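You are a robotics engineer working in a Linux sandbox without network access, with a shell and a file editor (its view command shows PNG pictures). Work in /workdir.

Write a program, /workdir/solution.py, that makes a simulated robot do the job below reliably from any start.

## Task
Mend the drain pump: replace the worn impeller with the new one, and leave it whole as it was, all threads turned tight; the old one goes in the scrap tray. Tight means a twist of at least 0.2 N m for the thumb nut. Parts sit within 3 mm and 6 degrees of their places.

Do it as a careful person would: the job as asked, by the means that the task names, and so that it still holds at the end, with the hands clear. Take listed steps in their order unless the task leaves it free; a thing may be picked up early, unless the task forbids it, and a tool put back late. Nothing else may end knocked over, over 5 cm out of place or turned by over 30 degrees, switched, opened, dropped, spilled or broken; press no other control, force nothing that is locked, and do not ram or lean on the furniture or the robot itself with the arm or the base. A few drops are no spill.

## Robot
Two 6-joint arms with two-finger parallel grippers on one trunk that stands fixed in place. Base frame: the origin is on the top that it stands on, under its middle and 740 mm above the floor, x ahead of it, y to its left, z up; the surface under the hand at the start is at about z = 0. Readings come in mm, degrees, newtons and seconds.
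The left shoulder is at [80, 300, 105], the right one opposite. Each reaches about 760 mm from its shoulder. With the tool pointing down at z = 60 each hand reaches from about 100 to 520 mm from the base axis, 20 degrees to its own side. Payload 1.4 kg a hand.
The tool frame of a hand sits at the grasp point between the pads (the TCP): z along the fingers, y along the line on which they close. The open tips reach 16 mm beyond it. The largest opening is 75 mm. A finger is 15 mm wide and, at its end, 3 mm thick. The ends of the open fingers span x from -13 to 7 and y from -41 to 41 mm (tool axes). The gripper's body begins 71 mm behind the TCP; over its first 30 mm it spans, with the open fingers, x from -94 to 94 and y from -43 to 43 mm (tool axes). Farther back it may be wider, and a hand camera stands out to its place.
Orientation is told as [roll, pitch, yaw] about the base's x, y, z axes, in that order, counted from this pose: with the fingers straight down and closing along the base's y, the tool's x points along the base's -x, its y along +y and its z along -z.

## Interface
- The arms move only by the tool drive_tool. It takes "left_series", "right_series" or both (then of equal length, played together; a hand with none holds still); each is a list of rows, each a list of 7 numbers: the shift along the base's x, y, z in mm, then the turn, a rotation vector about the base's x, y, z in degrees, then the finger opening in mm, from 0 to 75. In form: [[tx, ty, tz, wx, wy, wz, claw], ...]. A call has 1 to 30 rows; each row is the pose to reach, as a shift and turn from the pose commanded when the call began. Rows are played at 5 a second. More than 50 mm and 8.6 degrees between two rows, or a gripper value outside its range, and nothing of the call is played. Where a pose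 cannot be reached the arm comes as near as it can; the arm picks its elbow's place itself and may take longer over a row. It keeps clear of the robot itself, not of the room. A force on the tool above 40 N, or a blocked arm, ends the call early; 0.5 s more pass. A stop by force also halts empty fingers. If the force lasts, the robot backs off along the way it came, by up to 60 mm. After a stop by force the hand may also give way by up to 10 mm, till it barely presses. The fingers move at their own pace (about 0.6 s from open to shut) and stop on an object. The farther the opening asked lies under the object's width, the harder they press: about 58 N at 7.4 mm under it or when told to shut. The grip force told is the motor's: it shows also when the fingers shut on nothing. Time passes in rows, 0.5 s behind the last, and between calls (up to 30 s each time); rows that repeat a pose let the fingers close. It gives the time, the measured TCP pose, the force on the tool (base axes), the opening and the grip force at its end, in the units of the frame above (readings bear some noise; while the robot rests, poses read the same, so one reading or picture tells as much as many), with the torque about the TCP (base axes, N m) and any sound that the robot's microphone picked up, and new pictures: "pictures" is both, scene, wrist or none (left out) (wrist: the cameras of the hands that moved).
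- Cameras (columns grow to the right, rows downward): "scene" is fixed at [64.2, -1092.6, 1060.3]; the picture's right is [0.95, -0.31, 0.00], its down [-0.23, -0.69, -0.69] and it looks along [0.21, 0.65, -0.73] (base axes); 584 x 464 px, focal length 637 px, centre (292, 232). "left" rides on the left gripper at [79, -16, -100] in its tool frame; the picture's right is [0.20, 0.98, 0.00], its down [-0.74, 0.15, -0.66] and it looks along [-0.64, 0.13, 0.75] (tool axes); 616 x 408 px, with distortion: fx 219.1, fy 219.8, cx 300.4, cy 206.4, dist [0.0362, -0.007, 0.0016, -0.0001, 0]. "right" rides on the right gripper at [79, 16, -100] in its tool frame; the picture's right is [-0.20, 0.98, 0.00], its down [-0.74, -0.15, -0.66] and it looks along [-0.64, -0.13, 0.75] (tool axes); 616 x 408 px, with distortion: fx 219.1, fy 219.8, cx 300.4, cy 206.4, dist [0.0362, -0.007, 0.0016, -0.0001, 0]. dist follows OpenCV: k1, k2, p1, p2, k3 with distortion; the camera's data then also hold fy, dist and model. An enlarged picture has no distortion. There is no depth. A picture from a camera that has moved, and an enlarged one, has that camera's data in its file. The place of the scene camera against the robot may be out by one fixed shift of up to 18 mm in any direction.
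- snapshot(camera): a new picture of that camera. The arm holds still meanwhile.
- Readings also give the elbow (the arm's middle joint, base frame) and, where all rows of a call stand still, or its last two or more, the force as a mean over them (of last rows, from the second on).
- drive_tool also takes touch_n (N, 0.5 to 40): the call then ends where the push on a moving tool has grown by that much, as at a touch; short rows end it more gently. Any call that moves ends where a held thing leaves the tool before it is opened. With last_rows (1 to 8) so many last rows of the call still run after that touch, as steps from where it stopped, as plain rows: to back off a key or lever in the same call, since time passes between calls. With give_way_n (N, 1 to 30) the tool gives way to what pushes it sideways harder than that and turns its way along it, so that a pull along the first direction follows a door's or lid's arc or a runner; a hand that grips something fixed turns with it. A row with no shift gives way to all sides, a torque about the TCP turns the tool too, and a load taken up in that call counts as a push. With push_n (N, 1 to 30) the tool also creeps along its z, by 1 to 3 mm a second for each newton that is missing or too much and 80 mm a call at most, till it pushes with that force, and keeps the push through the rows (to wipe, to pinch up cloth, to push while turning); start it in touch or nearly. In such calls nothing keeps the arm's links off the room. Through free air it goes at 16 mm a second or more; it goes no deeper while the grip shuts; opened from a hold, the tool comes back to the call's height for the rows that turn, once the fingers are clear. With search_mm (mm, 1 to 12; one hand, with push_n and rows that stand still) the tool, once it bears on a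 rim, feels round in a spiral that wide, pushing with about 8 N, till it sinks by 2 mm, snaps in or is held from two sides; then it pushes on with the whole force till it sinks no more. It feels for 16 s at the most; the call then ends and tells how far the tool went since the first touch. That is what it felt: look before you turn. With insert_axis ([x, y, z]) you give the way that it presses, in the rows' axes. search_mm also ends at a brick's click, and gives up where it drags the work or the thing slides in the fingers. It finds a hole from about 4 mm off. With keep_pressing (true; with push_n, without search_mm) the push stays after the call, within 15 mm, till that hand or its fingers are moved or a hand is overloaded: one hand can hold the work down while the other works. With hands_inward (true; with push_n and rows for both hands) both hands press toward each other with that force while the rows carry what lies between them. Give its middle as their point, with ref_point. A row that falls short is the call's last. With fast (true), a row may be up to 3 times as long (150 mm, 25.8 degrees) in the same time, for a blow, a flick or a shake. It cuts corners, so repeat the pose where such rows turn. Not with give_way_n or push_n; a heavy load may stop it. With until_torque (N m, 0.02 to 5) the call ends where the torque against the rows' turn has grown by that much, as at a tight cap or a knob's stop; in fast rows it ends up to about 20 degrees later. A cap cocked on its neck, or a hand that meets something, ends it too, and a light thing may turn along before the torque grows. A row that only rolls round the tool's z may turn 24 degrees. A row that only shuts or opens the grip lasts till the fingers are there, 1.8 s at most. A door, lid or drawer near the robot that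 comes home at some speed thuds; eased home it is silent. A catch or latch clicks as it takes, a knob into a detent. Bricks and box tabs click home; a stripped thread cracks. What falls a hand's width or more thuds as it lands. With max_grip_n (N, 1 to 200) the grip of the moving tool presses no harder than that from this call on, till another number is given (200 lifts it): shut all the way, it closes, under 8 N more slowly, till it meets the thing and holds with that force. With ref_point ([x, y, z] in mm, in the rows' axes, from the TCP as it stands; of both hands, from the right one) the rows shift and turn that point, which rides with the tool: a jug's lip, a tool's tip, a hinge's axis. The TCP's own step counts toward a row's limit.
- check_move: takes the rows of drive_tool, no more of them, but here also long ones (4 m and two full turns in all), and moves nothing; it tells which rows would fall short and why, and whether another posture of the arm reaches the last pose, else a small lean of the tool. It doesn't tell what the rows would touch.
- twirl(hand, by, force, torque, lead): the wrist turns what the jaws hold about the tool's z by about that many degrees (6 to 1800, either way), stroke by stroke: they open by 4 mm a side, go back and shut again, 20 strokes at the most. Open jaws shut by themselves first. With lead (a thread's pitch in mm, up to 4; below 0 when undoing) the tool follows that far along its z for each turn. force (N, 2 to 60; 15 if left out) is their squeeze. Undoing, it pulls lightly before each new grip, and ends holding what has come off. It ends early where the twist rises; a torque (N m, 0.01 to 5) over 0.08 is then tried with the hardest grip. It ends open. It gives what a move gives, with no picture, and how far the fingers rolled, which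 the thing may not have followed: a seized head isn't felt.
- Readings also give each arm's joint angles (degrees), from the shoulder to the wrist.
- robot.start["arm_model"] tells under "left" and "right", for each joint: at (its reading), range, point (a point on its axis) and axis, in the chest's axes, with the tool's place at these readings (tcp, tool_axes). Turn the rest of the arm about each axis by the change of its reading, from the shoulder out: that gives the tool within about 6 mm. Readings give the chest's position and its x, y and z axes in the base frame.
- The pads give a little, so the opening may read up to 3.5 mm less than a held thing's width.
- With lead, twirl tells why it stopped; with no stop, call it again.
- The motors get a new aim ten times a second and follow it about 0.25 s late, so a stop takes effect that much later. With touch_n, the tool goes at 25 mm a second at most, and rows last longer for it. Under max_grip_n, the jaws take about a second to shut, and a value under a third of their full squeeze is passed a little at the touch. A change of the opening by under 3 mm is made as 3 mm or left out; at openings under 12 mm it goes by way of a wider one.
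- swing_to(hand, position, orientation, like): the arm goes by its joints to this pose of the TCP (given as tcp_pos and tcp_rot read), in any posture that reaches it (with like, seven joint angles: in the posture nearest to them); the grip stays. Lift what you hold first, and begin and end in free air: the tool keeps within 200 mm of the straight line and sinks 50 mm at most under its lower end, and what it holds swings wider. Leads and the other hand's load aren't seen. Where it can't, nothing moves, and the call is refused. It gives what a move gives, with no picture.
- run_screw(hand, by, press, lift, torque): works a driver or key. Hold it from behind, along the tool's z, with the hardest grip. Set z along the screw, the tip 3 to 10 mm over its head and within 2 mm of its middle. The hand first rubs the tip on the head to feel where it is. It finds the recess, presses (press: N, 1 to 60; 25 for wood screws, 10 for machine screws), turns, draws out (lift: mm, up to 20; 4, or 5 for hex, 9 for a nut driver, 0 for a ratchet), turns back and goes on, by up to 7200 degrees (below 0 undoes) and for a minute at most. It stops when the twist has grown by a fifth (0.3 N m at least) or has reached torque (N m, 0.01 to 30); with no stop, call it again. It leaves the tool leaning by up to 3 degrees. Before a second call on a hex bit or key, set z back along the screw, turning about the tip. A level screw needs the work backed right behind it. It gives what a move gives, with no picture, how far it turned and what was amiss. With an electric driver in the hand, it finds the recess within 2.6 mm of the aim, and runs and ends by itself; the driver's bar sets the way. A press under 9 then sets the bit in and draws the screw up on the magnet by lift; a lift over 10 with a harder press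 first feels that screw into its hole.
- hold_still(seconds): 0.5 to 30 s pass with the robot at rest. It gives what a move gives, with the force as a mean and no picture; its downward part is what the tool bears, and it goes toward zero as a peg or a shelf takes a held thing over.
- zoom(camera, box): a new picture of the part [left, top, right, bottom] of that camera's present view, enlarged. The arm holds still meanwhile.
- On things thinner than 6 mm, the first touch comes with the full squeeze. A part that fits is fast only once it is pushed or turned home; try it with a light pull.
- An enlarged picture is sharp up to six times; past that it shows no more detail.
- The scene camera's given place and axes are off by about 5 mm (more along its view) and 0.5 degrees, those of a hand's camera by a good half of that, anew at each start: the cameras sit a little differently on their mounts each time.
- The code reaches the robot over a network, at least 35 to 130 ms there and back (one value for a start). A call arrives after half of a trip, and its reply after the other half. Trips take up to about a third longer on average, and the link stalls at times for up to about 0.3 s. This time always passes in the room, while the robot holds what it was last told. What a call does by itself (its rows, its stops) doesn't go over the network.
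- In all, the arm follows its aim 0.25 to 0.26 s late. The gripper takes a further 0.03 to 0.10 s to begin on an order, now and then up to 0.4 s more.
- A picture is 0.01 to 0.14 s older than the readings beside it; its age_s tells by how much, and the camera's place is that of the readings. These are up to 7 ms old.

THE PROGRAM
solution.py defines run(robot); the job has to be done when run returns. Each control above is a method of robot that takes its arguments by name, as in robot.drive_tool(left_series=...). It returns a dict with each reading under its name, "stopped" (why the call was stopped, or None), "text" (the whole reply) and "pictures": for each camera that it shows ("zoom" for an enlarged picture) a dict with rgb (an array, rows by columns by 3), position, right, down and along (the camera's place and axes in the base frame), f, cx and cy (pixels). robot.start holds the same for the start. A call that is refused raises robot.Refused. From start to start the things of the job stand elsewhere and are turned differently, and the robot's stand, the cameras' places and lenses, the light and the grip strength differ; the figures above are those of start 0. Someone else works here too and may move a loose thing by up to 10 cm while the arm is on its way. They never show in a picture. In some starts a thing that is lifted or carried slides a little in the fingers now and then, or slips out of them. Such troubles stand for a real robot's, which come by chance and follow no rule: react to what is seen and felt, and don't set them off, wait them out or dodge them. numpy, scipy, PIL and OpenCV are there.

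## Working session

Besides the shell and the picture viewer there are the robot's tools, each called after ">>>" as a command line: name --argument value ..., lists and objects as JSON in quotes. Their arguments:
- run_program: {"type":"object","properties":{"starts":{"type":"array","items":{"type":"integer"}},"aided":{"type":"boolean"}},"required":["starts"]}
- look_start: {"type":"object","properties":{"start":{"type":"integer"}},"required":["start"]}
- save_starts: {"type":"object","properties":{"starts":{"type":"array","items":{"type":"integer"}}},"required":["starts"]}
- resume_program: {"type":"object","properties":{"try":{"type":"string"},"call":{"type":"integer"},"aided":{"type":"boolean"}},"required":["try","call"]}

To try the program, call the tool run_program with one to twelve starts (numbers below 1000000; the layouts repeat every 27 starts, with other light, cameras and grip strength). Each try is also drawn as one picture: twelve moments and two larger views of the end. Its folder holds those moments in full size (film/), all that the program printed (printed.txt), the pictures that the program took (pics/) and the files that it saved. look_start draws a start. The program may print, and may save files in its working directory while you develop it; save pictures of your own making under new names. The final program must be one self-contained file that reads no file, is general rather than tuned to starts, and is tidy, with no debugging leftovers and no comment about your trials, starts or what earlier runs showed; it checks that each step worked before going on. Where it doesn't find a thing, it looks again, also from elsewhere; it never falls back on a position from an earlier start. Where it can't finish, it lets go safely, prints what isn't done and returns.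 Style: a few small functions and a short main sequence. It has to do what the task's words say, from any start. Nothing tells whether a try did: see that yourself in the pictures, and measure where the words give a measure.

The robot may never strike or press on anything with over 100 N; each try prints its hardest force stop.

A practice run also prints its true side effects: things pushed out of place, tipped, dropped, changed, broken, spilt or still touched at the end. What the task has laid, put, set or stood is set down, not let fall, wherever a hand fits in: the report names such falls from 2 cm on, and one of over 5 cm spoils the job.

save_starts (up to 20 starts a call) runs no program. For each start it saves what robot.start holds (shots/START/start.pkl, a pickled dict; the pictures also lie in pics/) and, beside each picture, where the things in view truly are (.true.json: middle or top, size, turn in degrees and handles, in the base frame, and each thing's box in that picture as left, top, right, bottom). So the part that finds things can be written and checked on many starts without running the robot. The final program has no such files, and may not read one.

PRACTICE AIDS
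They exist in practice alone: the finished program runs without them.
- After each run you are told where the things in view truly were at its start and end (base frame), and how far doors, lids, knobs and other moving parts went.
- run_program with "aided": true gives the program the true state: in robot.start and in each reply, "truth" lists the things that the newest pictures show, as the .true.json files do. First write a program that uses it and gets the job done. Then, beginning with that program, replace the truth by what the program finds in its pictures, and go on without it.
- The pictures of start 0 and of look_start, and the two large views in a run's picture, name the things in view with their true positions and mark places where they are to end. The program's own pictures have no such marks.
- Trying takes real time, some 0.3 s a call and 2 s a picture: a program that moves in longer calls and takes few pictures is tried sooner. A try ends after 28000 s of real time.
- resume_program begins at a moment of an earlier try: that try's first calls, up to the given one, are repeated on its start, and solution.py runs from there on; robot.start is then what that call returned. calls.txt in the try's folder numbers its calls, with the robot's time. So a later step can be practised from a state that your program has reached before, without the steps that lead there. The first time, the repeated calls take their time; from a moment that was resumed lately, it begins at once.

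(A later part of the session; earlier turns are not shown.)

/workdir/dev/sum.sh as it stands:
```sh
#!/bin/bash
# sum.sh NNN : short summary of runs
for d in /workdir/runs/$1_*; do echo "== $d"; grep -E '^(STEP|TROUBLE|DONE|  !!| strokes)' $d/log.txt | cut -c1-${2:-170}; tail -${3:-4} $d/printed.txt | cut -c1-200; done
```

>>> run_program --starts '[0,5,19,13]' --aided true

```text
start 0: the program crashed; ended at 958 s after 625 calls; force stops 0; side effects: pump nut is still touched; picture: runs/030_start0/film.png
truly, at the start (base frame, mm): drain pump motor middle [253.0, -267.0, 51.0], turned -95.0 degrees; new impeller middle [254.0, -454.0, 12.0], turned -139.0 degrees; pump cover middle [249.0, -267.0, 96.0], turned -95.0 degrees; thumb nut middle [309.0, -272.0, 99.0], turned -95.0 degrees; thumb nut middle [230.0, -216.0, 99.0], turned -95.0 degrees; thumb nut middle [220.0, -312.0, 99.0], turned -95.0 degrees; pump scrap top [424.0, -205.0, 4.0], turned -88.0 degrees; coiled drain hose middle [460.0, 260.0, 39.0], turned -90.0 degrees; scrap tray middle [424.0, -205.0, 14.0], turned -88.0 degrees; leaflet middle [663.0, -375.0, 133.0], turned -76.0 degrees
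truly, at the end (base frame, mm): drain pump motor middle [250.0, -266.0, 51.0], turned -93.0 degrees; pump cover middle [246.0, -266.0, 96.0], turned -94.0 degrees; thumb nut middle [306.0, -270.0, 99.0], turned 171.0 degrees; thumb nut middle [225.0, -216.0, 99.0], turned -106.0 degrees; thumb nut middle [217.0, -310.0, 111.0], turned 135.0 degrees; worn impeller middle [425.0, -207.0, 16.0], turned -178.0 degrees; pump scrap top [424.0, -205.0, 4.0], turned -88.0 degrees; scrap tray middle [424.0, -205.0, 14.0], turned -88.0 degrees; coiled drain hose middle [460.0, 260.0, 39.0], turned -90.0 degrees; leaflet middle [663.0, -375.0, 133.0], turned -76.0 degrees
Traceback (most recent call last):
  File "solution.py", line 1267, in run
    persist(cell, step, part)
    ~~~~~~~^^^^^^^^^^^^^^^^^^
  File "solution.py", line 1254, in persist
    raise reason
  File "solution.py", line 1250, in persist
    return step(cell, part)
  File "solution.py", line 1209, in mount
    put_on_pump(cell, part, rests_at)
    ~~~~~~~~~~~^^^^^^^^^^^^^^^^^^^^^^
  File "solution.py", line 1032, in put_on_pump
    raise Trouble(f"the {part.name} does not go home")
<run_path>.Trouble: the thumb nut does not go home

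start 5: the program ran to its end; ended at 1127 s after 668 calls; force stops 0; side effects: none; picture: runs/030_start5/film.png
truly, at the start (base frame, mm): drain pump motor middle [456.0, -314.0, 51.0], turned -106.0 degrees; new impeller middle [245.0, -280.0, 12.0], turned 28.0 degrees; pump cover middle [452.0, -314.0, 96.0], turned -106.0 degrees; thumb nut middle [510.0, -330.0, 99.0], turned -106.0 degrees; thumb nut middle [442.0, -260.0, 99.0], turned -106.0 degrees; thumb nut middle [416.0, -354.0, 99.0], turned -105.0 degrees; pump scrap top [395.0, -99.0, 4.0], turned -111.0 degrees; coiled drain hose middle [460.0, 210.0, 39.0], turned -90.0 degrees; tool case middle [470.0, -830.0, 58.0], turned -2.0 degrees; scrap tray middle [395.0, -99.0, 14.0], turned -111.0 degrees
truly, at the end (base frame, mm): drain pump motor middle [448.0, -317.0, 51.0], turned -105.0 degrees; new impeller middle [448.0, -317.0, 82.0], turned -46.0 degrees; pump cover middle [444.0, -316.0, 96.0], turned -105.0 degrees; thumb nut middle [502.0, -332.0, 99.0], turned -104.0 degrees; thumb nut middle [434.0, -263.0, 99.0], turned 38.0 degrees; thumb nut middle [408.0, -357.0, 99.0], turned -38.0 degrees; worn impeller middle [395.0, -98.0, 16.0], turned -51.0 degrees; pump scrap top [395.0, -99.0, 4.0], turned -111.0 degrees; coiled drain hose middle [460.0, 210.0, 39.0], turned -90.0 degrees

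start 19: the program ran to its end; ended at 1228 s after 751 calls; force stops 0; side effects: none; picture: runs/030_start19/film.png
truly, at the start (base frame, mm): drain pump motor middle [345.0, -144.0, 51.0], turned -149.0 degrees; new impeller middle [300.0, 79.0, 12.0], turned 113.0 degrees; pump cover middle [343.0, -141.0, 96.0], turned -149.0 degrees; thumb nut middle [374.0, -192.0, 99.0], turned -149.0 degrees; thumb nut middle [372.0, -95.0, 99.0], turned -149.0 degrees; thumb nut middle [289.0, -145.0, 99.0], turned -149.0 degrees; worn impeller middle [345.0, -144.0, 82.0], turned -149.0 degrees; pump scrap top [567.0, 34.0, 4.0], turned 97.0 degrees; leaflet middle [352.0, -363.0, 133.0], turned -179.0 degrees; scrap tray middle [567.0, 34.0, 14.0], turned 97.0 degrees
truly, at the end (base frame, mm): drain pump motor middle [335.0, -150.0, 51.0], turned -152.0 degrees; pump cover middle [333.0, -147.0, 96.0], turned -152.0 degrees; thumb nut middle [361.0, -199.0, 99.0], turned -167.0 degrees; thumb nut middle [365.0, -102.0, 99.0], turned -61.0 degrees; thumb nut middle [279.0, -148.0, 99.0], turned -81.0 degrees; worn impeller middle [575.0, 32.0, 16.0], turned -111.0 degrees; pump scrap top [567.0, 34.0, 4.0], turned 97.0 degrees; leaflet middle [352.0, -363.0, 133.0], turned -179.0 degrees

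start 13: the program crashed; ended at 37 s after 32 calls; force stops 0; side effects: none; picture: runs/030_start13/film.png
truly, at the start (base frame, mm): drain pump motor middle [202.0, 23.0, 51.0], turned -162.0 degrees; new impeller middle [167.0, -186.0, 12.0], turned 140.0 degrees; pump cover middle [201.0, 26.0, 96.0], turned -162.0 degrees; thumb nut middle [220.0, -30.0, 99.0], turned -162.0 degrees; thumb nut middle [239.0, 65.0, 99.0], turned -162.0 degrees; thumb nut middle [147.0, 34.0, 99.0], turned -162.0 degrees; pump scrap top [425.0, 126.0, 4.0], turned -120.0 degrees; leaflet middle [425.0, -332.0, 133.0], turned -126.0 degrees; scrap tray middle [425.0, 126.0, 14.0], turned -120.0 degrees; coiled drain hose middle [686.0, 247.0, 39.0], turned -135.0 degrees; tool case middle [-42.0, -495.0, 58.0], turned -47.0 degrees
truly, at the end (base frame, mm): drain pump motor middle [202.0, 23.0, 51.0], turned -162.0 degrees; new impeller middle [167.0, -186.0, 12.0], turned 140.0 degrees; pump cover middle [201.0, 26.0, 96.0], turned -162.0 degrees; thumb nut middle [220.0, -30.0, 99.0], turned -162.0 degrees; thumb nut middle [239.0, 65.0, 99.0], turned -162.0 degrees; thumb nut middle [147.0, 34.0, 99.0], turned -162.0 degrees; pump scrap top [425.0, 126.0, 4.0], turned -120.0 degrees; leaflet middle [425.0, -332.0, 133.0], turned -126.0 degrees; tool case middle [-42.0, -495.0, 58.0], turned -47.0 degrees; scrap tray middle [425.0, 126.0, 14.0], turned -120.0 degrees
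Traceback (most recent call last):
  File "solution.py", line 1267, in run
    persist(cell, step, part)
    ~~~~~~~^^^^^^^^^^^^^^^^^^
  File "solution.py", line 1250, in persist
    return step(cell, part)
  File "solution.py", line 1169, in study
    hand = hover(cell, part)
  File "solution.py", line 900, in hover
    travel(cell, hand, raised(part.pose @ grip, 50), 75)
    ~~~~~~^^^^^^^^^^^^^^^^^^^^^^^^^^^^^^^^^^^^^^^^^^^^^^
  File "solution.py", line 801, in travel
    hand.play(across + [goal], [hand.claw] + [claw] * 6)
    ~~~~~~~~~^^^^^^^^^^^^^^^^^^^^^^^^^^^^^^^^^^^^^^^^^^^
  File "solution.py", line 628, in play
    self.send(*zip(*rows[first:first + 30]))
    ~~~~~~~~~^^^^^^^^^^^^^^^^^^^^^^^^^^^^^^^
  File "solution.py", line 613, in send
    self.reply = self.robot.drive_tool(**{f"{self.name}_series": rows}, fast=fast)
                 ~~~~~~~~~~~~~~~~~~~~~^^^^^^^^^^^^^^^^^^^^^^^^^^^^^^^^^^^^^^^^^^^^
Refused: row 24 steps farther than a row can; nothing moved
```

```bash
cd /workdir; dev/sum.sh 030 150 0; grep -v '^    \.' runs/030_start5/log.txt | awk '/STEP mount new/{p=1} p' | cut -c1-200 | head -170
```

```text
== /workdir/runs/030_start0
STEP study cover call 33 46
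STEP park thumb nut call 36 53
 strokes [26, 'right', 10, 2, 202]
STEP park thumb nut call 94 286
 strokes [38, 'right', 10, 21, 221]
STEP park thumb nut call 151 580
 strokes [71, 'right', 10, -11, 189]
STEP park cover call 217 818
STEP study worn impeller call 244 877
STEP scrap worn impeller call 246 884
STEP mount new impeller call 270 938
STEP mount cover call 304 985
STEP mount thumb nut call 339 1048
 strokes [26, 'right', 10, 2, 202]
STEP mount thumb nut call 429 1368
 strokes [38, 'right', 10, 22, 222]
STEP mount thumb nut call 530 1791
TROUBLE the thumb nut does not go home
STEP mount thumb nut call 555 1860
TROUBLE the thumb nut does not go home
STEP mount thumb nut call 571 1904
TROUBLE the thumb nut does not go home
STEP mount thumb nut call 586 1933
TROUBLE the thumb nut does not go home
STEP mount thumb nut call 600 1972
TROUBLE the thumb nut does not go home
STEP mount thumb nut call 616 2018
TROUBLE the thumb nut does not go home
== /workdir/runs/030_start13
STEP study cover call 30 45
== /workdir/runs/030_start19
STEP study cover call 29 48
STEP park thumb nut call 32 54
 strokes [48, 'right', 10, 65, 175]
STEP park thumb nut call 124 425
 strokes [31, 'right', 10, 95, 265]
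STEP park thumb nut call 184 696
 strokes [26, 'right', 10, 85, 285]
STEP park cover call 236 947
STEP study worn impeller call 259 991
STEP scrap worn impeller call 261 996
STEP mount new impeller call 290 1060
STEP mount cover call 331 1155
TROUBLE the cover has not gone home
STEP mount cover call 375 1270
STEP mount thumb nut call 411 1330
 strokes [50, 'right', 10, 68, 178]
STEP mount thumb nut call 535 1775
 strokes [29, 'right', 10, 92, 272]
STEP mount thumb nut call 629 2192
TROUBLE the thumb nut is not where it should be
STEP mount thumb nut call 657 2238
 strokes [26, 'right', 10, 85, 285]
STEP scrap worn impeller call 744 2628
DONE 751 2651
== /workdir/runs/030_start5
STEP study cover call 43 64
STEP park thumb nut call 46 72
 strokes [58, 'right', 20, 53, 153]
STEP park thumb nut call 142 451
 strokes [33, 'right', 10, 34, 194]
STEP park thumb nut call 202 722
 strokes [29, 'right', 10, 6, 186]
STEP park cover call 275 1018
STEP study worn impeller call 299 1087
STEP scrap worn impeller call 301 1093
STEP mount new impeller call 325 1151
STEP mount cover call 353 1217
STEP mount thumb nut call 385 1295
 strokes [50, 'right', 20, 43, 163]
STEP mount thumb nut call 485 1666
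 strokes [32, 'right', 10, 23, 203]
STEP mount thumb nut call 571 2049
 strokes [27, 'right', 10, -3, 197]
STEP scrap worn impeller call 664 2477
DONE 668 2486
STEP mount new impeller call 325 1151
 plan new impeller 1.48
 travel right level 90 [ 256.5 -283.6   63.6] [  4.9 -15.1 128.7  59.4  98.1 -37.4]
   see 109 new impeller 0.92 [ 244.9 -278.6   -0.2] [ 0.8  0.3 26.9] (245, -280, 12, 28, 0)
  miss [-12.8   5.2 -28. ] 1.92 [-0.2 -1.2  0.8  2.9 -1.4  0.1]
   see 110 new impeller 0.96 [ 244.7 -278.1   -0.3] [ 0.8  0.3 27.2] (245, -280, 12, 28, 0)
  miss [-0.6  1.2  1.3] 0.24 [ 0.3 -4.3  0.6  4.5 -0.8  2.7]
   see 111 new impeller 0.95 [ 244.6 -278.3   -0.1] [ 0.7  0.4 27. ] (245, -280, 12, 28, 0)
  lift 5.6
 travel right level 150 [ 452.7 -317.8  135. ] [-3.8 28.1 64.2 78.9 86.3 27.7]
   see 112 pump 0.95 [ 450.3 -319.    -0.2] [  -0.9    0.8 -106.8] (450, -318, 51, -106, 0)
   see 112 new impeller 0.8 [ 452.  -318.8  120.5] [  0.5   0.5 -46.7] (451, -316, 132, -46, 0)
  miss [ -0.5  -1.9 -31.7] 0.77 [ 0.3 -4.3  0.6  4.5 -0.8  2.7]
   see 113 pump 0.89 [ 450.7 -316.9   -0.2] [  -0.8    0.8 -107.1] (450, -318, 51, -106, 0)
   see 113 new impeller 0.94 [ 451.  -320.3   89.7] [  0.1   1.1 -47. ] (450, -320, 102, -46, 1)
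  miss [ 0.5  1.8 -1. ] 0.2 [-0.5 -3.7  1.1  3.3  0.2  1.2]
   see 114 pump 0.89 [ 450.9 -316.8   -0.1] [  -0.8    0.8 -106.9] (450, -318, 51, -106, 0)
   see 114 new impeller 0.95 [ 452.  -318.    89.9] [  0.5   1.1 -47. ] (450, -318, 102, -46, 1)
  miss [-0.3 -0.3 -1. ] 0.22 [ 0.  -3.8  2.6  2.5 -1.3  1.8]
  lined seen [-0.1  0.5 20. ] [ 0.1  0.  -0.2] true (450, -318, 102, -46, 1) pump (450, -318, 51, -106, 0)
   see 115 pump 0.84 [ 451.1 -317.3   -0.2] [  -0.6    0.8 -107.2] (450, -318, 51, -106, 0)
   see 115 new impeller 0.94 [ 451.3 -317.8   70.3] [  0.6   0.8 -47.2] (450, -318, 82, -46, 0)
  inserted 7.5 seen [-0.5  0.3  0.5] [ 0.2 -0.1 -0.1] true (450, -318, 82, -46, 0) pump (450, -318, 51, -106, 0)
   see 116 pump 0.82 [ 451.3 -317.3    0. ] [  -0.7    0.8 -107. ] (450, -318, 51, -106, 0)
   see 116 new impeller 0.96 [ 451.4 -318.    70.4] [  0.2   0.7 -47.1] (449, -318, 82, -46, 0)
  released seen [-0.6 -0.   0.4] [-0.1 -0.3 -0.2] true (449, -318, 82, -46, 0) pump (450, -318, 51, -106, 0)
STEP mount cover call 353 1217
 plan cover 8.36
 travel right level 140 [ 260.5 -558.4   93.6] [-54.4  13.7  93.3  76.2 107.3 -99.5]
   see 117 cover 0.93 [ 259.7 -559.4    1.1] [-0.1  0.6 -0.4] (260, -562, 26, 1, 0)
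  miss [ -0.7  -1.5 -31.8] 0.28 [ 0.  -3.8  2.6  2.5 -1.3  1.8]
   see 118 cover 0.93 [ 261.  -558.9    1.3] [-0.   0.5 -0.3] (260, -562, 26, 1, 0)
  miss [ 1.1 -0.4 -0.3] 0.29 [-1.2 -2.7  2.1  2.3 -0.4  0.2]
   see 119 cover 0.91 [ 260.8 -559.1    1.4] [ 0.   0.5 -0.3] (260, -562, 26, 1, 0)
  lift 3.9
 travel right level 180 [ 453.5 -318.6  169.7] [-1.4 26.7 58.1 86.6 75.5 59.7]
   see 120 pump 0.94 [ 450.3 -318.     0.4] [  -0.9    0.2 -106.1] (450, -318, 51, -106, 0)
   see 120 cover 0.83 [ 451.7 -320.   130.4] [  -0.3    1.1 -107.1] (446, -318, 156, -106, 0)
  miss [  0.7   1.6 -24. ] 1.46 [-1.2 -2.7  2.1  2.3 -0.4  0.2]
   see 121 pump 0.95 [ 450.2 -317.9    0.7] [  -1.2    0.2 -106.9] (450, -318, 51, -106, 0)
   see 121 cover 0.81 [ 451.7 -319.1  106.5] [  -1.2    0.3 -106.4] (447, -317, 132, -106, 1)
  miss [0.5 0.4 0.2] 0.53 [-1.  -4.4  3.9  0.4 -0.4 -0.8]
  lined seen [ 0.4 -0.4 35.8] [-0.   0.1  0.5] true (447, -317, 132, -106, 1) pump (450, -318, 51, -106, 0)
   see 122 pump 0.89 [ 451.2 -318.3   -0.5] [  -0.4    0.4 -106.7] (450, -318, 51, -106, 0)
   see 122 cover 0.89 [ 451.7 -318.7   70.2] [  -0.3    0.6 -106.3] (447, -317, 96, -105, 0)
  inserted 8.7 seen [-0.4  0.1  0.7] [0.1 0.1 0.5] true (447, -317, 96, -105, 0) pump (450, -318, 51, -106, 0)
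   see 123 pump 0.93 [ 451.6 -319.    -0.8] [  -0.3    0.4 -107. ] (450, -318, 51, -106, 0)
   see 123 cover 0.92 [ 451.6 -319.2   69.9] [  -0.3    0.7 -106.5] (446, -317, 96, -105, 0)
  released seen [-0.3 -0.3  0.7] [-0.1  0.3  0.5] true (446, -317, 96, -105, 0) pump (450, -318, 51, -106, 0)
STEP mount thumb nut call 385 1295
 plan thumb nut 2.42
 travel right level 160 [ 379.5 -478.5   59. ] [-29.3  13.  103.1  45.2  90.1   0.2]
   see 124 thumb nut 0.93 [ 378.5 -479.7   -0.5] [  0.4   0.1 -89.3] (377, -477, 9, -164, 0)
  miss [ -1.3  -1.5 -35. ] 0.93 [-1.  -4.4  3.9  0.4 -0.4 -0.8]
   see 125 thumb nut 0.95 [ 379.  -477.8    1. ] [  0.1   0.4 -89.2] (377, -477, 9, -164, 0)
  miss [1.3 1.6 0.9] 0.65 [-1.6 -2.5  2.2  1.   1.3 -1.5]
   see 126 thumb nut 0.94 [ 379.  -477.5    0.9] [ -0.2   0.5 -88.7] (377, -477, 9, -164, 0)
  miss [-1.1 -0.5  0. ] 0.6 [-1.9 -3.1  2.7  1.4 -1.  -1.2]
   see 127 thumb nut 0.89 [ 378.5 -477.8    1. ] [ -0.5   0.6 -88.4] (377, -477, 9, -164, 0)
  lift 3.4
 travel right level 170 [ 504.5 -335.3  143.1] [ -6.4  37.9  47.   83.  104.5 -47.2]
   see 128 pump 0.95 [ 448.9 -315.1    0.1] [  -0.6    0.1 -106.6] (450, -318, 51, -106, 0)
   see 128 thumb nut 0.82 [ 501.6 -336.   125.6] [ -0.2   1.2 -17.1] (500, -338, 135, -93, 1)
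  miss [  1.8   4.5 -20.1] 0.79 [-1.9 -3.1  2.7  1.4 -1.  -1.2]
   see 129 pump 0.86 [ 450.  -315.     0.8] [  -0.4    0.2 -106.7] (450, -318, 51, -106, 0)
   see 129 thumb nut 0.88 [ 504.3 -333.2  102.4] [ -0.3   1.2 -16.7] (503, -335, 111, -92, 1)
  miss [-0.4  1.5  4. ] 0.96 [-1.  -7.5  4.9 -0.6  0.7 -1. ]
   see 130 pump 0.87 [ 449.8 -314.7    0.1] [  -0.4    0.2 -106.7] (450, -318, 51, -106, 0)
   see 130 thumb nut 0.86 [ 503.7 -332.1  107.2] [  0.    0.1 -16.7] (502, -335, 117, -92, 1)
  miss [ 0.5  0.7 -1.5] 0.34 [-1.2 -4.8  2.3  1.2  2.5 -1.2]
   see 131 pump 0.86 [ 449.9 -315.     0. ] [  -0.5    0.2 -106.6] (450, -318, 51, -106, 0)
   see 131 thumb nut 0.85 [ 504.2 -330.9  106.1] [  0.5   0.5 -16.7] (503, -333, 116, -92, 1)
  miss [ 0.  -0.7 -0.5] 0.31 [-0.7 -4.2  2.3  1.   0.6 -1.2]
  lined seen [-0.2  0.7 16.6] [ 0.3  0.  -0. ] true (503, -333, 116, -92, 1) pump (450, -318, 51, -106, 0)
   see 132 pump 0.86 [ 449.9 -315.3   -0.2] [  -0.4    0.1 -106.6] (450, -318, 51, -106, 0)
   see 132 thumb nut 0.88 [ 505.3 -331.    95.1] [  0.6  -0.2 -16.7] (503, -333, 105, -92, 0)
  inserted 7.0 seen [1.  0.9 5.6] [ 0.5 -0.6 -0.1] true (503, -333, 105, -92, 0) pump (450, -318, 51, -106, 0)
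   see 133 pump 0.88 [ 449.8 -314.9   -0. ] [  -0.4    0.2 -106.7] (450, -318, 51, -106, 0)
   see 133 thumb nut 0.92 [ 504.3 -331.3   95.8] [  0.2   0.4 -16.7] (503, -333, 105, -92, 0)
  released seen [ 0.1 -0.1  6.5] [0.  0.1 0. ] true (503, -333, 105, -92, 0) pump (450, -318, 51, -106, 0)
 strokes [50, 'right', 20, 43, 163]
 travel right level 160 [ 504.  -331.6  154. ] [-4.2 31.9 54.9 73.5 90.2 -0. ]
   see 134 pump 0.96 [ 451.4 -315.9    0.5] [  -0.2    0.3 -106.7] (450, -318, 51, -106, 0)
   see 134 thumb nut 0.81 [ 505.6 -332.7   96.8] [  0.2   0.2 -16.8] (503, -333, 105, -92, 0)
  miss [  1.   -0.3 -26.4] 0.7 [-0.7 -4.2  2.3  1.   0.6 -1.2]
   see 135 pump 0.94 [ 451.5 -314.4   -0.4] [  -0.2    0.4 -106.7] (450, -318, 51, -106, 0)
   see 135 thumb nut 0.85 [ 505.6 -331.5   96. ] [  0.4   0.3 -16.6] (503, -333, 105, -92, 0)
  miss [-0.1  1.6 -3.2] 0.56 [-0.3 -0.9 -0.1  3.6  0.1  0.2]
   see 136 pump 0.94 [ 451.2 -315.2   -0.4] [  -0.2    0.5 -106.7] (450, -318, 51, -106, 0)
   see 136 thumb nut 0.79 [ 505.4 -332.4   96. ] [  0.5   0.4 -16.7] (503, -333, 105, -92, 0)
  miss [-0.3 -1.5 -0.6] 0.28 [-0.2 -2.6  3.8  0.2 -1.4  0.6]
   see 137 pump 0.83 [ 449.3 -317.1    0.9] [  -0.4   -0.  -107.1] (450, -318, 51, -106, 0)
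   see 137 thumb nut 0.88 [ 503.8 -333.5   97.1] [ -0.2   0.4 -17.1] (503, -333, 105, -92, 0)
  stroke 6.8 [-1.6 -2.1  6.1] 0.08 [(450, -318, 51, -106, 0)] (503, -333, 105, -92, 0) 1360
   see 138 pump 0.85 [ 449.4 -316.     0.8] [  -0.3    0.  -106.8] (450, -318, 51, -106, 0)
   see 138 thumb nut 0.88 [ 503.6 -332.4   97. ] [ -0.1   0.4 -16.8] (503, -333, 105, -92, 0)
  stroke 6.65 [0.4 2.7 0.1] 0.08 [(450, -318, 51, -106, 0)] (503, -333, 105, -92, 0) 1363
   see 139 pump 0.85 [ 449.3 -315.8    0.9] [  -0.3    0.  -106.8] (450, -318, 51, -106, 0)
   see 139 thumb nut 0.87 [ 503.6 -332.    97.1] [ -0.1   0.4 -16.8] (503, -333, 105, -92, 0)
  stroke 6.62 [ 0.6 -0.4  1.7] 0.07 [(450, -318, 51, -106, 0)] (503, -333, 105, -92, 0) 1366
   see 140 pump 0.86 [ 449.8 -315.7    0.8] [  -0.3    0.1 -106.8] (450, -318, 51, -106, 0)
   see 140 thumb nut 0.9 [ 503.9 -332.2   96.9] [  0.    0.3 -16.7] (503, -333, 105, -92, 0)
  stroke 6.53 [ 0.6  0.4 -3.4] 0.04 [(450, -318, 51, -106, 0)] (503, -333, 105, -92, 0) 1371
   see 141 pump 0.84 [ 449.4 -315.7    0.9] [  -0.4    0.1 -107. ] (450, -318, 51, -106, 0)
   see 141 thumb nut 0.87 [ 503.8 -332.3   96.7] [ -0.    0.5 -17. ] (503, -333, 105, 148, 0)
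  stroke 6.41 [-0.9 -0.1  1.5] 0.07 [(450, -318, 51, -106, 0)] (503, -333, 105, 148, 0) 1384
   see 142 pump 0.83 [ 449.1 -315.5    1. ] [  -0.4   -0.  -106.8] (450, -318, 51, -106, 0)
   see 142 thumb nut 0.87 [ 503.6 -331.8   96.6] [ -0.1   0.4 -16.8] (504, -333, 104, 29, 0)
  stroke 6.13 [0.3 0.4 0.6] 0.08 [(450, -318, 51, -106, 0)] (504, -333, 104, 29, 0) 1396
   see 143 pump 0.81 [ 449.4 -316.1    0.8] [  -0.3    0.  -106.9] (450, -318, 51, -106, 0)
   see 143 thumb nut 0.86 [ 503.7 -332.6   96. ] [ -0.1   0.4 -16.9] (504, -333, 104, -92, 0)
  stroke 5.7 [-0.3 -1.   0.8] 0.06 [(450, -318, 51, -106, 0)] (504, -333, 104, -92, 0) 1408
   see 144 pump 0.82 [ 449.1 -315.9    0.8] [  -0.4   -0.1 -106.9] (450, -318, 51, -106, 0)
   see 144 thumb nut 0.92 [ 503.7 -332.2   95.7] [ -0.1   0.5 -16.9] (504, -333, 104, 150, 0)
  stroke 5.5 [-0.8  0.9  0.5] 0.07 [(450, -318, 51, -106, 0)] (504, -333, 104, 150, 0) 1418
   see 145 pump 0.81 [ 449.1 -316.1    0.8] [  -0.4   -0.1 -106.9] (450, -318, 51, -106, 0)
   see 145 thumb nut 0.87 [ 503.7 -332.3   95.4] [ -0.1   0.4 -16.9] (504, -333, 103, 31, 0)
  stroke 5.23 [ 0.5 -0.8  1.1] 0.07 [(450, -318, 51, -106, 0)] (504, -333, 103, 31, 0) 1430
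   see 146 pump 0.82 [ 449.3 -315.8    0.7] [  -0.5   -0.1 -106.9] (450, -318, 51, -106, 0)
   see 146 thumb nut 0.88 [ 503.9 -331.9   94.9] [ -0.2   0.5 -16.9] (504, -333, 103, -89, 0)
  stroke 4.91 [ 0.6 -0.1 -1.4] 0.09 [(450, -318, 51, -106, 0)] (504, -333, 103, -89, 0) 1442
   see 147 pump 0.81 [ 449.1 -316.1    0.8] [  -0.5   -0.2 -106.9] (450, -318, 51, -106, 0)
   see 147 thumb nut 0.89 [ 503.7 -332.3   94.8] [ -0.2   0.4 -16.9] (504, -333, 103, 152, 0)
  stroke 4.67 [0.4 0.  0.4] 0.08 [(450, -318, 51, -106, 0)] (504, -333, 103, 152, 0) 1454
   see 148 pump 0.81 [ 449.3 -316.2    0.6] [  -0.4   -0.1 -106.9] (450, -318, 51, -106, 0)
   see 148 thumb nut 0.88 [ 503.9 -332.4   94.2] [ -0.1   0.4 -16.9] (504, -333, 102, 34, 0)
  stroke 4.22 [-0.1 -0.9  0.5] 0.0 [(450, -318, 51, -106, 0)] (504, -333, 102, 34, 0) 1468
   see 149 pump 0.8 [ 449.3 -316.3    0.6] [  -0.5   -0.1 -106.9] (450, -318, 51, -106, 0)
   see 149 thumb nut 0.91 [ 504.  -332.4   93.8] [ -0.2   0.4 -17. ] (504, -333, 102, -85, 0)
  stroke 3.93 [ 0.2  0.2 -0.2] 0.05 [(450, -318, 51, -106, 0)] (504, -333, 102, -85, 0) 1480
   see 150 pump 0.8 [ 449.1 -316.1    0.8] [  -0.5   -0.1 -106.9] (450, -318, 51, -106, 0)
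   see 150 thumb nut 0.9 [ 503.7 -332.3   93.8] [ -0.2   0.4 -16.9] (504, -333, 102, 157, 0)
  stroke 3.66 [-0.4  0.3  0.7] 0.05 [(450, -318, 51, -106, 0)] (504, -333, 102, 157, 0) 1490
   see 151 pump 0.77 [ 449.  -316.5    0.7] [  -0.5   -0.3 -107. ] (450, -318, 51, -106, 0)
   see 151 thumb nut 0.88 [ 503.8 -332.6   93.4] [ -0.3   0.4 -17.1] (504, -333, 101, 39, 0)
  stroke 3.38 [-0.  -0.6 -1. ] 0.08 [(450, -318, 51, -106, 0)] (504, -333, 101, 39, 0) 1504
   see 152 pump 0.76 [ 449.5 -316.4    1.2] [  -0.4   -0.  -106.9] (450, -318, 51, -106, 0)
   see 152 thumb nut 0.89 [ 504.  -332.6   93.3] [ -0.1   0.4 -16.9] (504, -333, 101, -80, 0)
  stroke 2.77 [ 0.3 -0.1  2.1] 0.07 [(450, -318, 51, -106, 0)] (504, -333, 101, -80, 0) 1519
   see 153 pump 0.82 [ 449.5 -315.8    1.1] [  -0.4   -0.  -106.8] (450, -318, 51, -106, 0)
   see 153 thumb nut 0.88 [ 503.7 -332.2   93.1] [ -0.1   0.3 -16.8] (504, -333, 101, 161, 0)
  stroke 2.43 [ 0.1  1.5 -1.7] 0.07 [(450, -318, 51, -106, 0)] (504, -333, 101, 161, 0) 1534
   see 154 pump 0.83 [ 449.4 -316.4    0.5] [  -0.4   -0.1 -106.9] (450, -318, 51, -106, 0)
   see 154 thumb nut 0.91 [ 503.8 -332.8   92.2] [ -0.1   0.4 -16.9] (504, -333, 100, 42, 0)
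  stroke 2.2 [ 0.1 -0.8 -0.5] 0.06 [(450, -318, 51, -106, 0)] (504, -333, 100, 42, 0) 1550
   see 155 pump 0.81 [ 449.5 -315.5    0.8] [  -0.4   -0.1 -106.8] (450, -318, 51, -106, 0)
   see 155 thumb nut 0.92 [ 503.9 -331.8   92.1] [ -0.1   0.4 -16.8] (504, -333, 100, -78, 0)
  stroke 1.81 [0.2 1.5 0.7] 0.1 [(450, -318, 51, -106, 0)] (504, -333, 100, -78, 0) 1566
   see 156 pump 0.79 [ 449.3 -315.9    0.7] [  -0.5   -0.2 -106.9] (450, -318, 51, -106, 0)
   see 156 thumb nut 0.87 [ 503.9 -332.2   91.8] [ -0.2   0.5 -16.9] (504, -333, 100, 162, 0)
  stroke 1.66 [-0.3 -0.5 -2.2] 0.05 [(450, -318, 51, -106, 0)] (504, -333, 100, 162, 0) 1580
   see 157 pump 0.78 [ 449.6 -315.9    0.9] [  -0.4   -0.  -106.8] (450, -318, 51, -106, 0)
   see 157 thumb nut 0.91 [ 503.9 -332.1   91.5] [ -0.1   0.4 -16.8] (504, -333, 99, 42, 0)
  stroke 1.05 [ 1.1 -0.   1.5] 0.07 [(450, -318, 51, -106, 0)] (504, -333, 99, 42, 0) 1594
   creep 20.0 0.01 -0.25 [ 6.5 -2.4  1.5] 24.9
   creep 40.0 0.02 0.05 [ 5.6 -1.2  1.4] 24.9
   creep 60.0 -0.02 -0.08 [ 5.3 -1.4  0.2] 24.9
   creep 80.0 -0.02 -0.08 [-5.4 -0.5 -0.2] 24.9
   creep 100.0 0.0 -0.02 [-5.6 -0.6 -0.6] 24.9
   see 158 pump 0.84 [ 449.2 -316.6    0.9] [  -0.4   -0.1 -107. ] (450, -318, 51, -106, 0)
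   see 158 thumb nut 0.89 [ 503.6 -333.    91.3] [ -0.    0.4 -17. ] (504, -333, 99, -58, 0)
  stroke 0.91 [-0.7 -1.   1.5] 0.1 [(450, -318, 51, -106, 0)] (504, -333, 99, -58, 0) 1628
   creep 20.0 0.02 0.11 [ 9.6 -2.2  2.6] 25.2
   creep 40.0 0.01 0.37 [ 7.  -2.   0.7] 24.9
   creep 60.0 0.21 1.27 [ 4.  -1.5 -0.8] 24.9
   creep 60.0 0.14 1.17 [ 7.2 -0.7  2.9] 24.6
   creep 62.5 0.29 2.07 [ 5.7 -1.2  3.1] 24.6
   creep 65.0 0.38 2.44 [ 2.5 -2.3  0.5] 24.6
   see 159 pump 0.83 [ 449.6 -316.1    0.7] [  -0.4    0.  -106.9] (450, -318, 51, -106, 0)
   see 159 thumb nut 0.91 [ 503.9 -332.6   90.9] [  0.    0.3 -16.9] (504, -333, 99, -104, 0)
```

View /workdir/runs/030_start5/film.png

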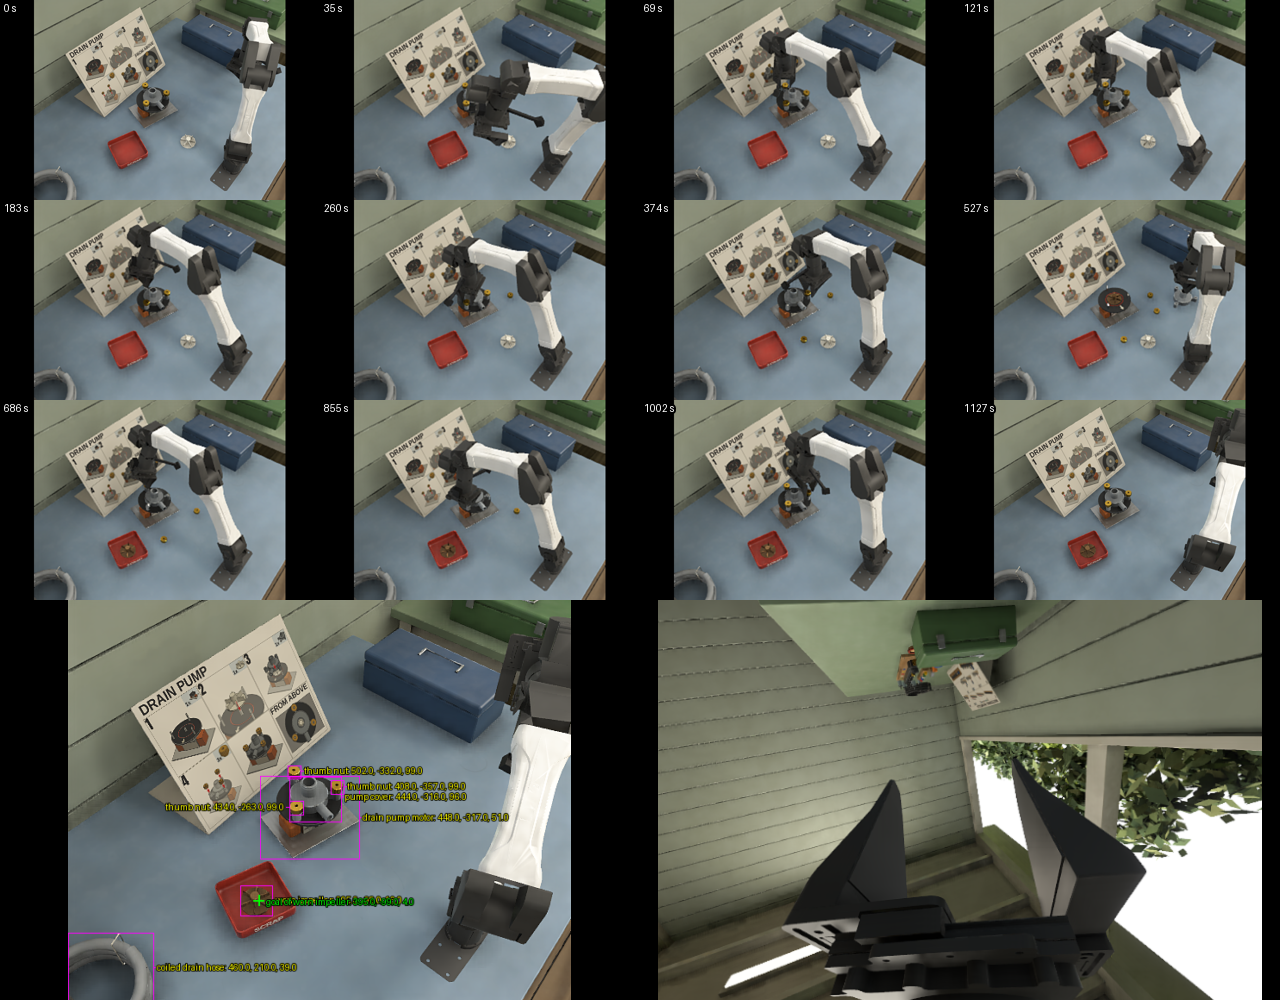

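```bash
cd /workdir
for s in 5 19 0; do echo == $s; grep -E '^   creep|^ strokes|^  stroke' runs/030_start$s/log.txt | awk '/strokes/{print} /creep/{ if($3>0.1) {print; p=1}} /stroke /{if(p){print;p=0}}' | cut -c1-130; done; grep -v '^    \.' runs/030_start0/log.txt | awk '/call 530/{p=1} p' | cut -c1-170 | head -70
```

```text
== 5
 strokes [58, 'right', 20, 53, 153]
 strokes [33, 'right', 10, 34, 194]
 strokes [29, 'right', 10, 6, 186]
 strokes [50, 'right', 20, 43, 163]
   creep 60.0 0.21 1.27 [ 4.  -1.5 -0.8] 24.9
   creep 60.0 0.14 1.17 [ 7.2 -0.7  2.9] 24.6
   creep 62.5 0.29 2.07 [ 5.7 -1.2  3.1] 24.6
   creep 65.0 0.38 2.44 [ 2.5 -2.3  0.5] 24.6
  stroke 0.65 [-0.8  2.  -2.1] 0.07 [(450, -318, 51, -106, 0)] (504, -333, 99, -104, 0) 1665
 strokes [32, 'right', 10, 23, 203]
   creep 40.0 0.18 1.27 [3.8 0.5 1.6] 24.6
   creep 40.0 0.15 0.95 [5.4 0.2 5.2] 24.4
   creep 42.5 0.22 1.75 [3.5 1.  5.8] 24.4
   creep 45.0 0.29 2.01 [4.8 0.1 6.5] 24.4
   creep 47.5 0.34 2.32 [4.3 0.2 4.8] 24.4
  stroke 0.68 [ 1.  -0.4 -1. ] 0.04 [(449, -317, 51, -105, 0)] (434, -263, 99, 38, 0) 2047
 strokes [27, 'right', 10, -3, 197]
   creep 40.0 0.18 1.11 [-1.9  0.8 -0.2] 25.2
   creep 40.0 0.21 0.92 [ 6.2 -1.7  7.9] 24.9
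   creep 42.5 0.33 1.96 [ 3.7 -1.5  5.8] 24.9
  stroke 0.43 [ 1.2 -0.9  1. ] 0.05 [(448, -317, 51, -105, 0)] (408, -357, 99, -38, 0) 2475
== 19
 strokes [48, 'right', 10, 65, 175]
 strokes [31, 'right', 10, 95, 265]
 strokes [26, 'right', 10, 85, 285]
 strokes [50, 'right', 10, 68, 178]
   creep 60.0 0.28 1.68 [-5.9 -2.8  0.7] 24.8
   creep 62.5 0.24 2.08 [ 1.3 -0.9  7. ] 24.8
   creep 65.0 0.31 2.68 [ 3.  -1.3  7.3] 24.8
   creep 67.5 0.43 2.98 [ 0.3 -1.   5.1] 24.8
  stroke 0.34 [-0.4 -0.7 -2.3] 0.05 [(336, -151, 51, -153, 0)] (362, -200, 99, -167, 0) 1773
 strokes [29, 'right', 10, 92, 272]
   creep 20.0 0.2 1.63 [2.3 0.6 1.5] 24.8
   creep 20.0 0.24 1.39 [6.2 1.8 7.9] 24.8
   creep 22.5 0.35 2.06 [ 0.1 -1.4  3.3] 24.8
  stroke 0.38 [-0.4 -1.  -0.6] 0.05 [(335, -150, 51, -152, 0)] (365, -103, 99, -61, 0) 2190
 strokes [26, 'right', 10, 85, 285]
   creep 20.0 0.21 1.64 [1.7 0.  1.4] 24.8
   creep 20.0 0.22 1.12 [3.  0.5 8.6] 24.4
   creep 22.5 0.34 2.12 [2.2 1.3 8.4] 24.4
  stroke 1.03 [ 0.1 -1.3 -0.4] 0.09 [(335, -150, 51, -152, 0)] (279, -148, 99, -81, 0) 2627
== 0
 strokes [26, 'right', 10, 2, 202]
 strokes [38, 'right', 10, 21, 221]
 strokes [71, 'right', 10, -11, 189]
 strokes [26, 'right', 10, 2, 202]
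   creep 20.0 0.19 1.08 [1.3 0.3 1.8] 25.1
   creep 20.0 0.24 0.98 [2.5 1.1 9.7] 24.7
   creep 22.5 0.33 2.05 [ 2.4  0.5 10.6] 24.7
  stroke -0.12 [-3.1 -0.5 -0.5] 0.06 [(251, -266, 51, -95, 0)] (307, -271, 99, 170, 0) 1366
 strokes [38, 'right', 10, 22, 222]
   creep 40.0 0.15 1.46 [1.2 1.1 0.6] 25.0
   creep 40.0 0.21 1.15 [ 3.   1.4 11.5] 24.6
   creep 42.5 0.27 1.71 [ 1.2  0.6 10.8] 24.6
   creep 45.0 0.3 2.3 [ 1.3  1.3 10.2] 24.6
   creep 47.5 0.36 2.5 [0.9 1.1 8.7] 24.6
  stroke 0.59 [ 0.4 -0.2  0.7] 0.07 [(250, -266, 51, -93, 0)] (225, -216, 99, -107, 0) 1789
STEP mount thumb nut call 530 1791
 plan thumb nut 1.88
 travel right level 160 [ 350.8 -423.2   58.1] [-22.   10.4 105.7  54.7  93.5 -22. ]
   see 158 thumb nut 0.89 [ 350.8 -424.    -1.4] [  0.3  -0.  134.8] (349, -421, 9, -161, 0)
  miss [ -0.6   4.  -36.2] 0.6 [-5.1 -1.1 -0.5 -0.8  1.9 -3.1]
   see 159 thumb nut 0.93 [ 350.7 -422.7   -0.1] [  0.7   0.3 134.5] (349, -421, 9, -161, 0)
  miss [1.8 1.5 1.1] 0.83 [-2.8  1.7 -3.6 -0.3 -0.5 -2.7]
   see 160 thumb nut 0.95 [ 350.6 -422.4   -0.9] [  0.7   0.4 134.1] (349, -421, 9, -161, 0)
  miss [ 0.   1.2 -2.5] 0.55 [-1.9  4.9 -4.8  0.5 -0.5 -1.2]
   see 161 thumb nut 0.93 [ 350.9 -423.2   -1. ] [  0.6   1.2 134.1] (349, -421, 9, -161, 0)
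  lift 6.2
 travel right level 160 [ 218.9 -310.9  142.2] [ -8.9 -24.7 116.9  81.8  83.4  54.3]
   see 162 pump 0.91 [ 250.6 -271.4   -1. ] [ -0.2  -0.8 -93.8] (250, -266, 51, -93, 0)
   see 162 thumb nut 0.72 [ 218.9 -313.   129.8] [ 0.3 -0.2 71.3] (218, -309, 139, 135, 2)
  miss [  1.   -3.1 -24.1] 1.13 [-1.9  4.9 -4.8  0.5 -0.5 -1.2]
   see 163 pump 0.8 [ 250.7 -270.3   -0.9] [ -0.1  -0.8 -93.7] (250, -266, 51, -93, 0)
   see 163 thumb nut 0.89 [ 221.  -316.9  105.3] [ 0.7  0.8 71. ] (220, -313, 115, 135, 0)
  miss [-1.2  1.5  0.5] 0.85 [-1.7  0.  -0.8 -2.2 -0.7 -2.3]
   see 164 pump 0.82 [ 250.5 -270.    -0.7] [ -0.2  -0.8 -93.7] (250, -266, 51, -93, 0)
   see 164 thumb nut 0.9 [ 221.3 -316.1  105.8] [ 0.   0.9 71.2] (220, -312, 116, 135, 1)
  miss [-1.4  0.8  0.2] 0.15 [-3.1 -2.2  0.9 -2.6  0.6 -4.3]
   see 165 pump 0.84 [ 250.6 -270.2   -0.6] [ -0.2  -0.8 -93.7] (250, -266, 51, -93, 0)
   see 165 thumb nut 0.9 [ 219.5 -315.3  106.4] [-0.1  0.8 71.3] (218, -310, 117, 135, 1)
  miss [ 0.4 -0.1 -0.3] 0.1 [-4.1 -1.   1.  -3.5  1.4 -5.2]
  lined seen [-0.1  0.4 16.3] [-0.1  0.1  0. ] true (218, -310, 117, 135, 1) pump (250, -266, 51, -93, 0)
   see 166 pump 0.84 [ 250.6 -269.9   -1. ] [ -0.2  -0.7 -93.7] (250, -266, 51, -93, 0)
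   see 166 thumb nut 0.84 [ 220.8 -314.8  100.1] [-0.9  0.7 71.4] (219, -310, 111, 135, 2)
  inserted 6.0 seen [ 0.6 -0.6 10.4] [-0.9 -0.1  0. ] true (219, -310, 111, 135, 2) pump (250, -266, 51, -93, 0)
TROUBLE the thumb nut does not go home
STEP mount thumb nut call 555 1860
 travel right level 170 [ 219.9 -312.6  144.4] [ -7.8 -24.6 116.3  82.1  81.9  55.2]
   see 167 pump 0.89 [ 250.5 -270.8   -1. ] [ -0.2  -0.8 -93.7] (250, -266, 51, -93, 0)
   see 167 thumb nut 0.86 [ 218.6 -315.4  129.7] [ 0.3  1.  71.1] (217, -310, 141, 135, 0)
  miss [  1.1  -0.5 -23.9] 0.42 [0. 0. 0. 0. 0. 0.]
   see 168 pump 0.84 [ 250.6 -270.2   -0.7] [ -0.2  -0.8 -93.7] (250, -266, 51, -93, 0)
   see 168 thumb nut 0.9 [ 218.2 -316.2  105.4] [ 0.3  1.1 71.3] (217, -311, 116, 135, 0)
  miss [1.6 0.7 0.6] 0.48 [-0.6 -0.6 -0.6 -1.6  1.3  0.2]
   see 169 pump 0.83 [ 250.5 -270.3   -0.5] [ -0.2  -0.8 -93.8] (250, -266, 51, -93, 0)
   see 169 thumb nut 0.83 [ 220.2 -313.7  104.3] [ 0.4  0.8 71.2] (219, -308, 115, 135, 0)
  miss [-0.6 -1.7  1.9] 0.47 [-3.  -3.9 -1.9 -0.5  0.7 -3.5]
   see 170 pump 0.83 [ 250.5 -270.2   -1. ] [ -0.2  -0.7 -93.7] (250, -266, 51, -93, 0)
   see 170 thumb nut 0.9 [ 220.3 -315.8  106.3] [ 0.   0.7 71.2] (219, -311, 117, 135, 1)
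  miss [-0.5  0.3 -0.6] 0.05 [-2.4 -5.4 -0.8 -0.2  0.2 -3. ]
  lined seen [-0.1 -0.6 16.6] [ 0. -0. -0.] true (219, -311, 117, 135, 1) pump (250, -266, 51, -93, 0)
   see 171 pump 0.86 [ 250.5 -270.6   -0.9] [ -0.2  -0.8 -93.8] (250, -266, 51, -93, 0)
   see 171 thumb nut 0.83 [ 220.  -315.4  100.1] [-1.3  0.4 71.3] (218, -310, 111, 135, 2)
  inserted 8.5 seen [ 0.4 -0.1 10.3] [-1.3 -0.3  0.1] true (218, -310, 111, 135, 2) pump (250, -266, 51, -93, 0)
TROUBLE the thumb nut does not go home
STEP mount thumb nut call 571 1904
 travel right level 170 [ 220.  -313.1  144.3] [ -7.8 -24.6 116.3  82.1  81.7  55.2]
   see 172 pump 0.9 [ 249.9 -270.6   -1.4] [ -0.4  -0.8 -93.7] (250, -266, 51, -93, 0)
   see 172 thumb nut 0.86 [ 219.4 -316.4  129. ] [ 0.2  1.  71.1] (218, -311, 140, 135, 0)
  miss [  0.3   0.6 -23.5] 0.21 [0. 0. 0. 0. 0. 0.]
   see 173 pump 0.83 [ 250.4 -270.1   -0.7] [ -0.2  -0.8 -93.7] (250, -266, 51, -93, 0)
   see 173 thumb nut 0.89 [ 218.7 -316.5  103.8] [ 0.7  1.3 71.4] (217, -311, 115, 135, 0)
  miss [0.9 1.1 2.2] 0.88 [-0.8 -2.2 -1.8  0.3  2.2 -0.3]
   see 174 pump 0.85 [ 250.5 -269.8   -1.2] [ -0.4  -0.6 -93.9] (250, -266, 51, -93, 0)
   see 174 thumb nut 0.9 [ 220.1 -314.3  106. ] [-0.2  0.7 71.4] (218, -309, 117, 135, 1)
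  miss [-0.  -0.9 -0.5] 0.52 [-2.4 -1.6 -1.7  0.4  2.1 -1.4]
   see 175 pump 0.82 [ 250.4 -270.1   -0.8] [ -0.2  -0.8 -93.7] (250, -266, 51, -93, 0)
   see 175 thumb nut 0.9 [ 220.  -316.   105.2] [ 0.3  0.5 71.2] (218, -311, 116, 135, 0)
  miss [-0.2  0.8  0.7] 0.45 [ 0.7 -2.1 -2.3  1.4  0.5  2.5]
  lined seen [-0.6 -0.4 15.3] [ 0.3 -0.3 -0.2] true (218, -311, 116, 135, 0) pump (250, -266, 51, -93, 0)
   see 176 pump 0.82 [ 250.6 -270.    -0.9] [ -0.2  -0.7 -93.7] (250, -266, 51, -93, 0)
   see 176 thumb nut 0.82 [ 220.7 -313.7  100.1] [-0.7  0.3 70.7] (219, -309, 111, 135, 1)
  inserted 6.5 seen [ 1.8 -0.3 10.3] [-0.6 -0.4 -0.5] true (219, -309, 111, 135, 1) pump (250, -266, 51, -93, 0)
TROUBLE the thumb nut does not go home
STEP mount thumb nut call 586 1933
 travel right level 170 [ 220.2 -312.8  144.2] [ -7.7 -24.6 116.3  82.1  81.7  55.3]
   see 177 pump 0.89 [ 249.7 -270.4   -1.7] [ -0.5  -0.8 -93.6] (250, -266, 51, -93, 0)
```

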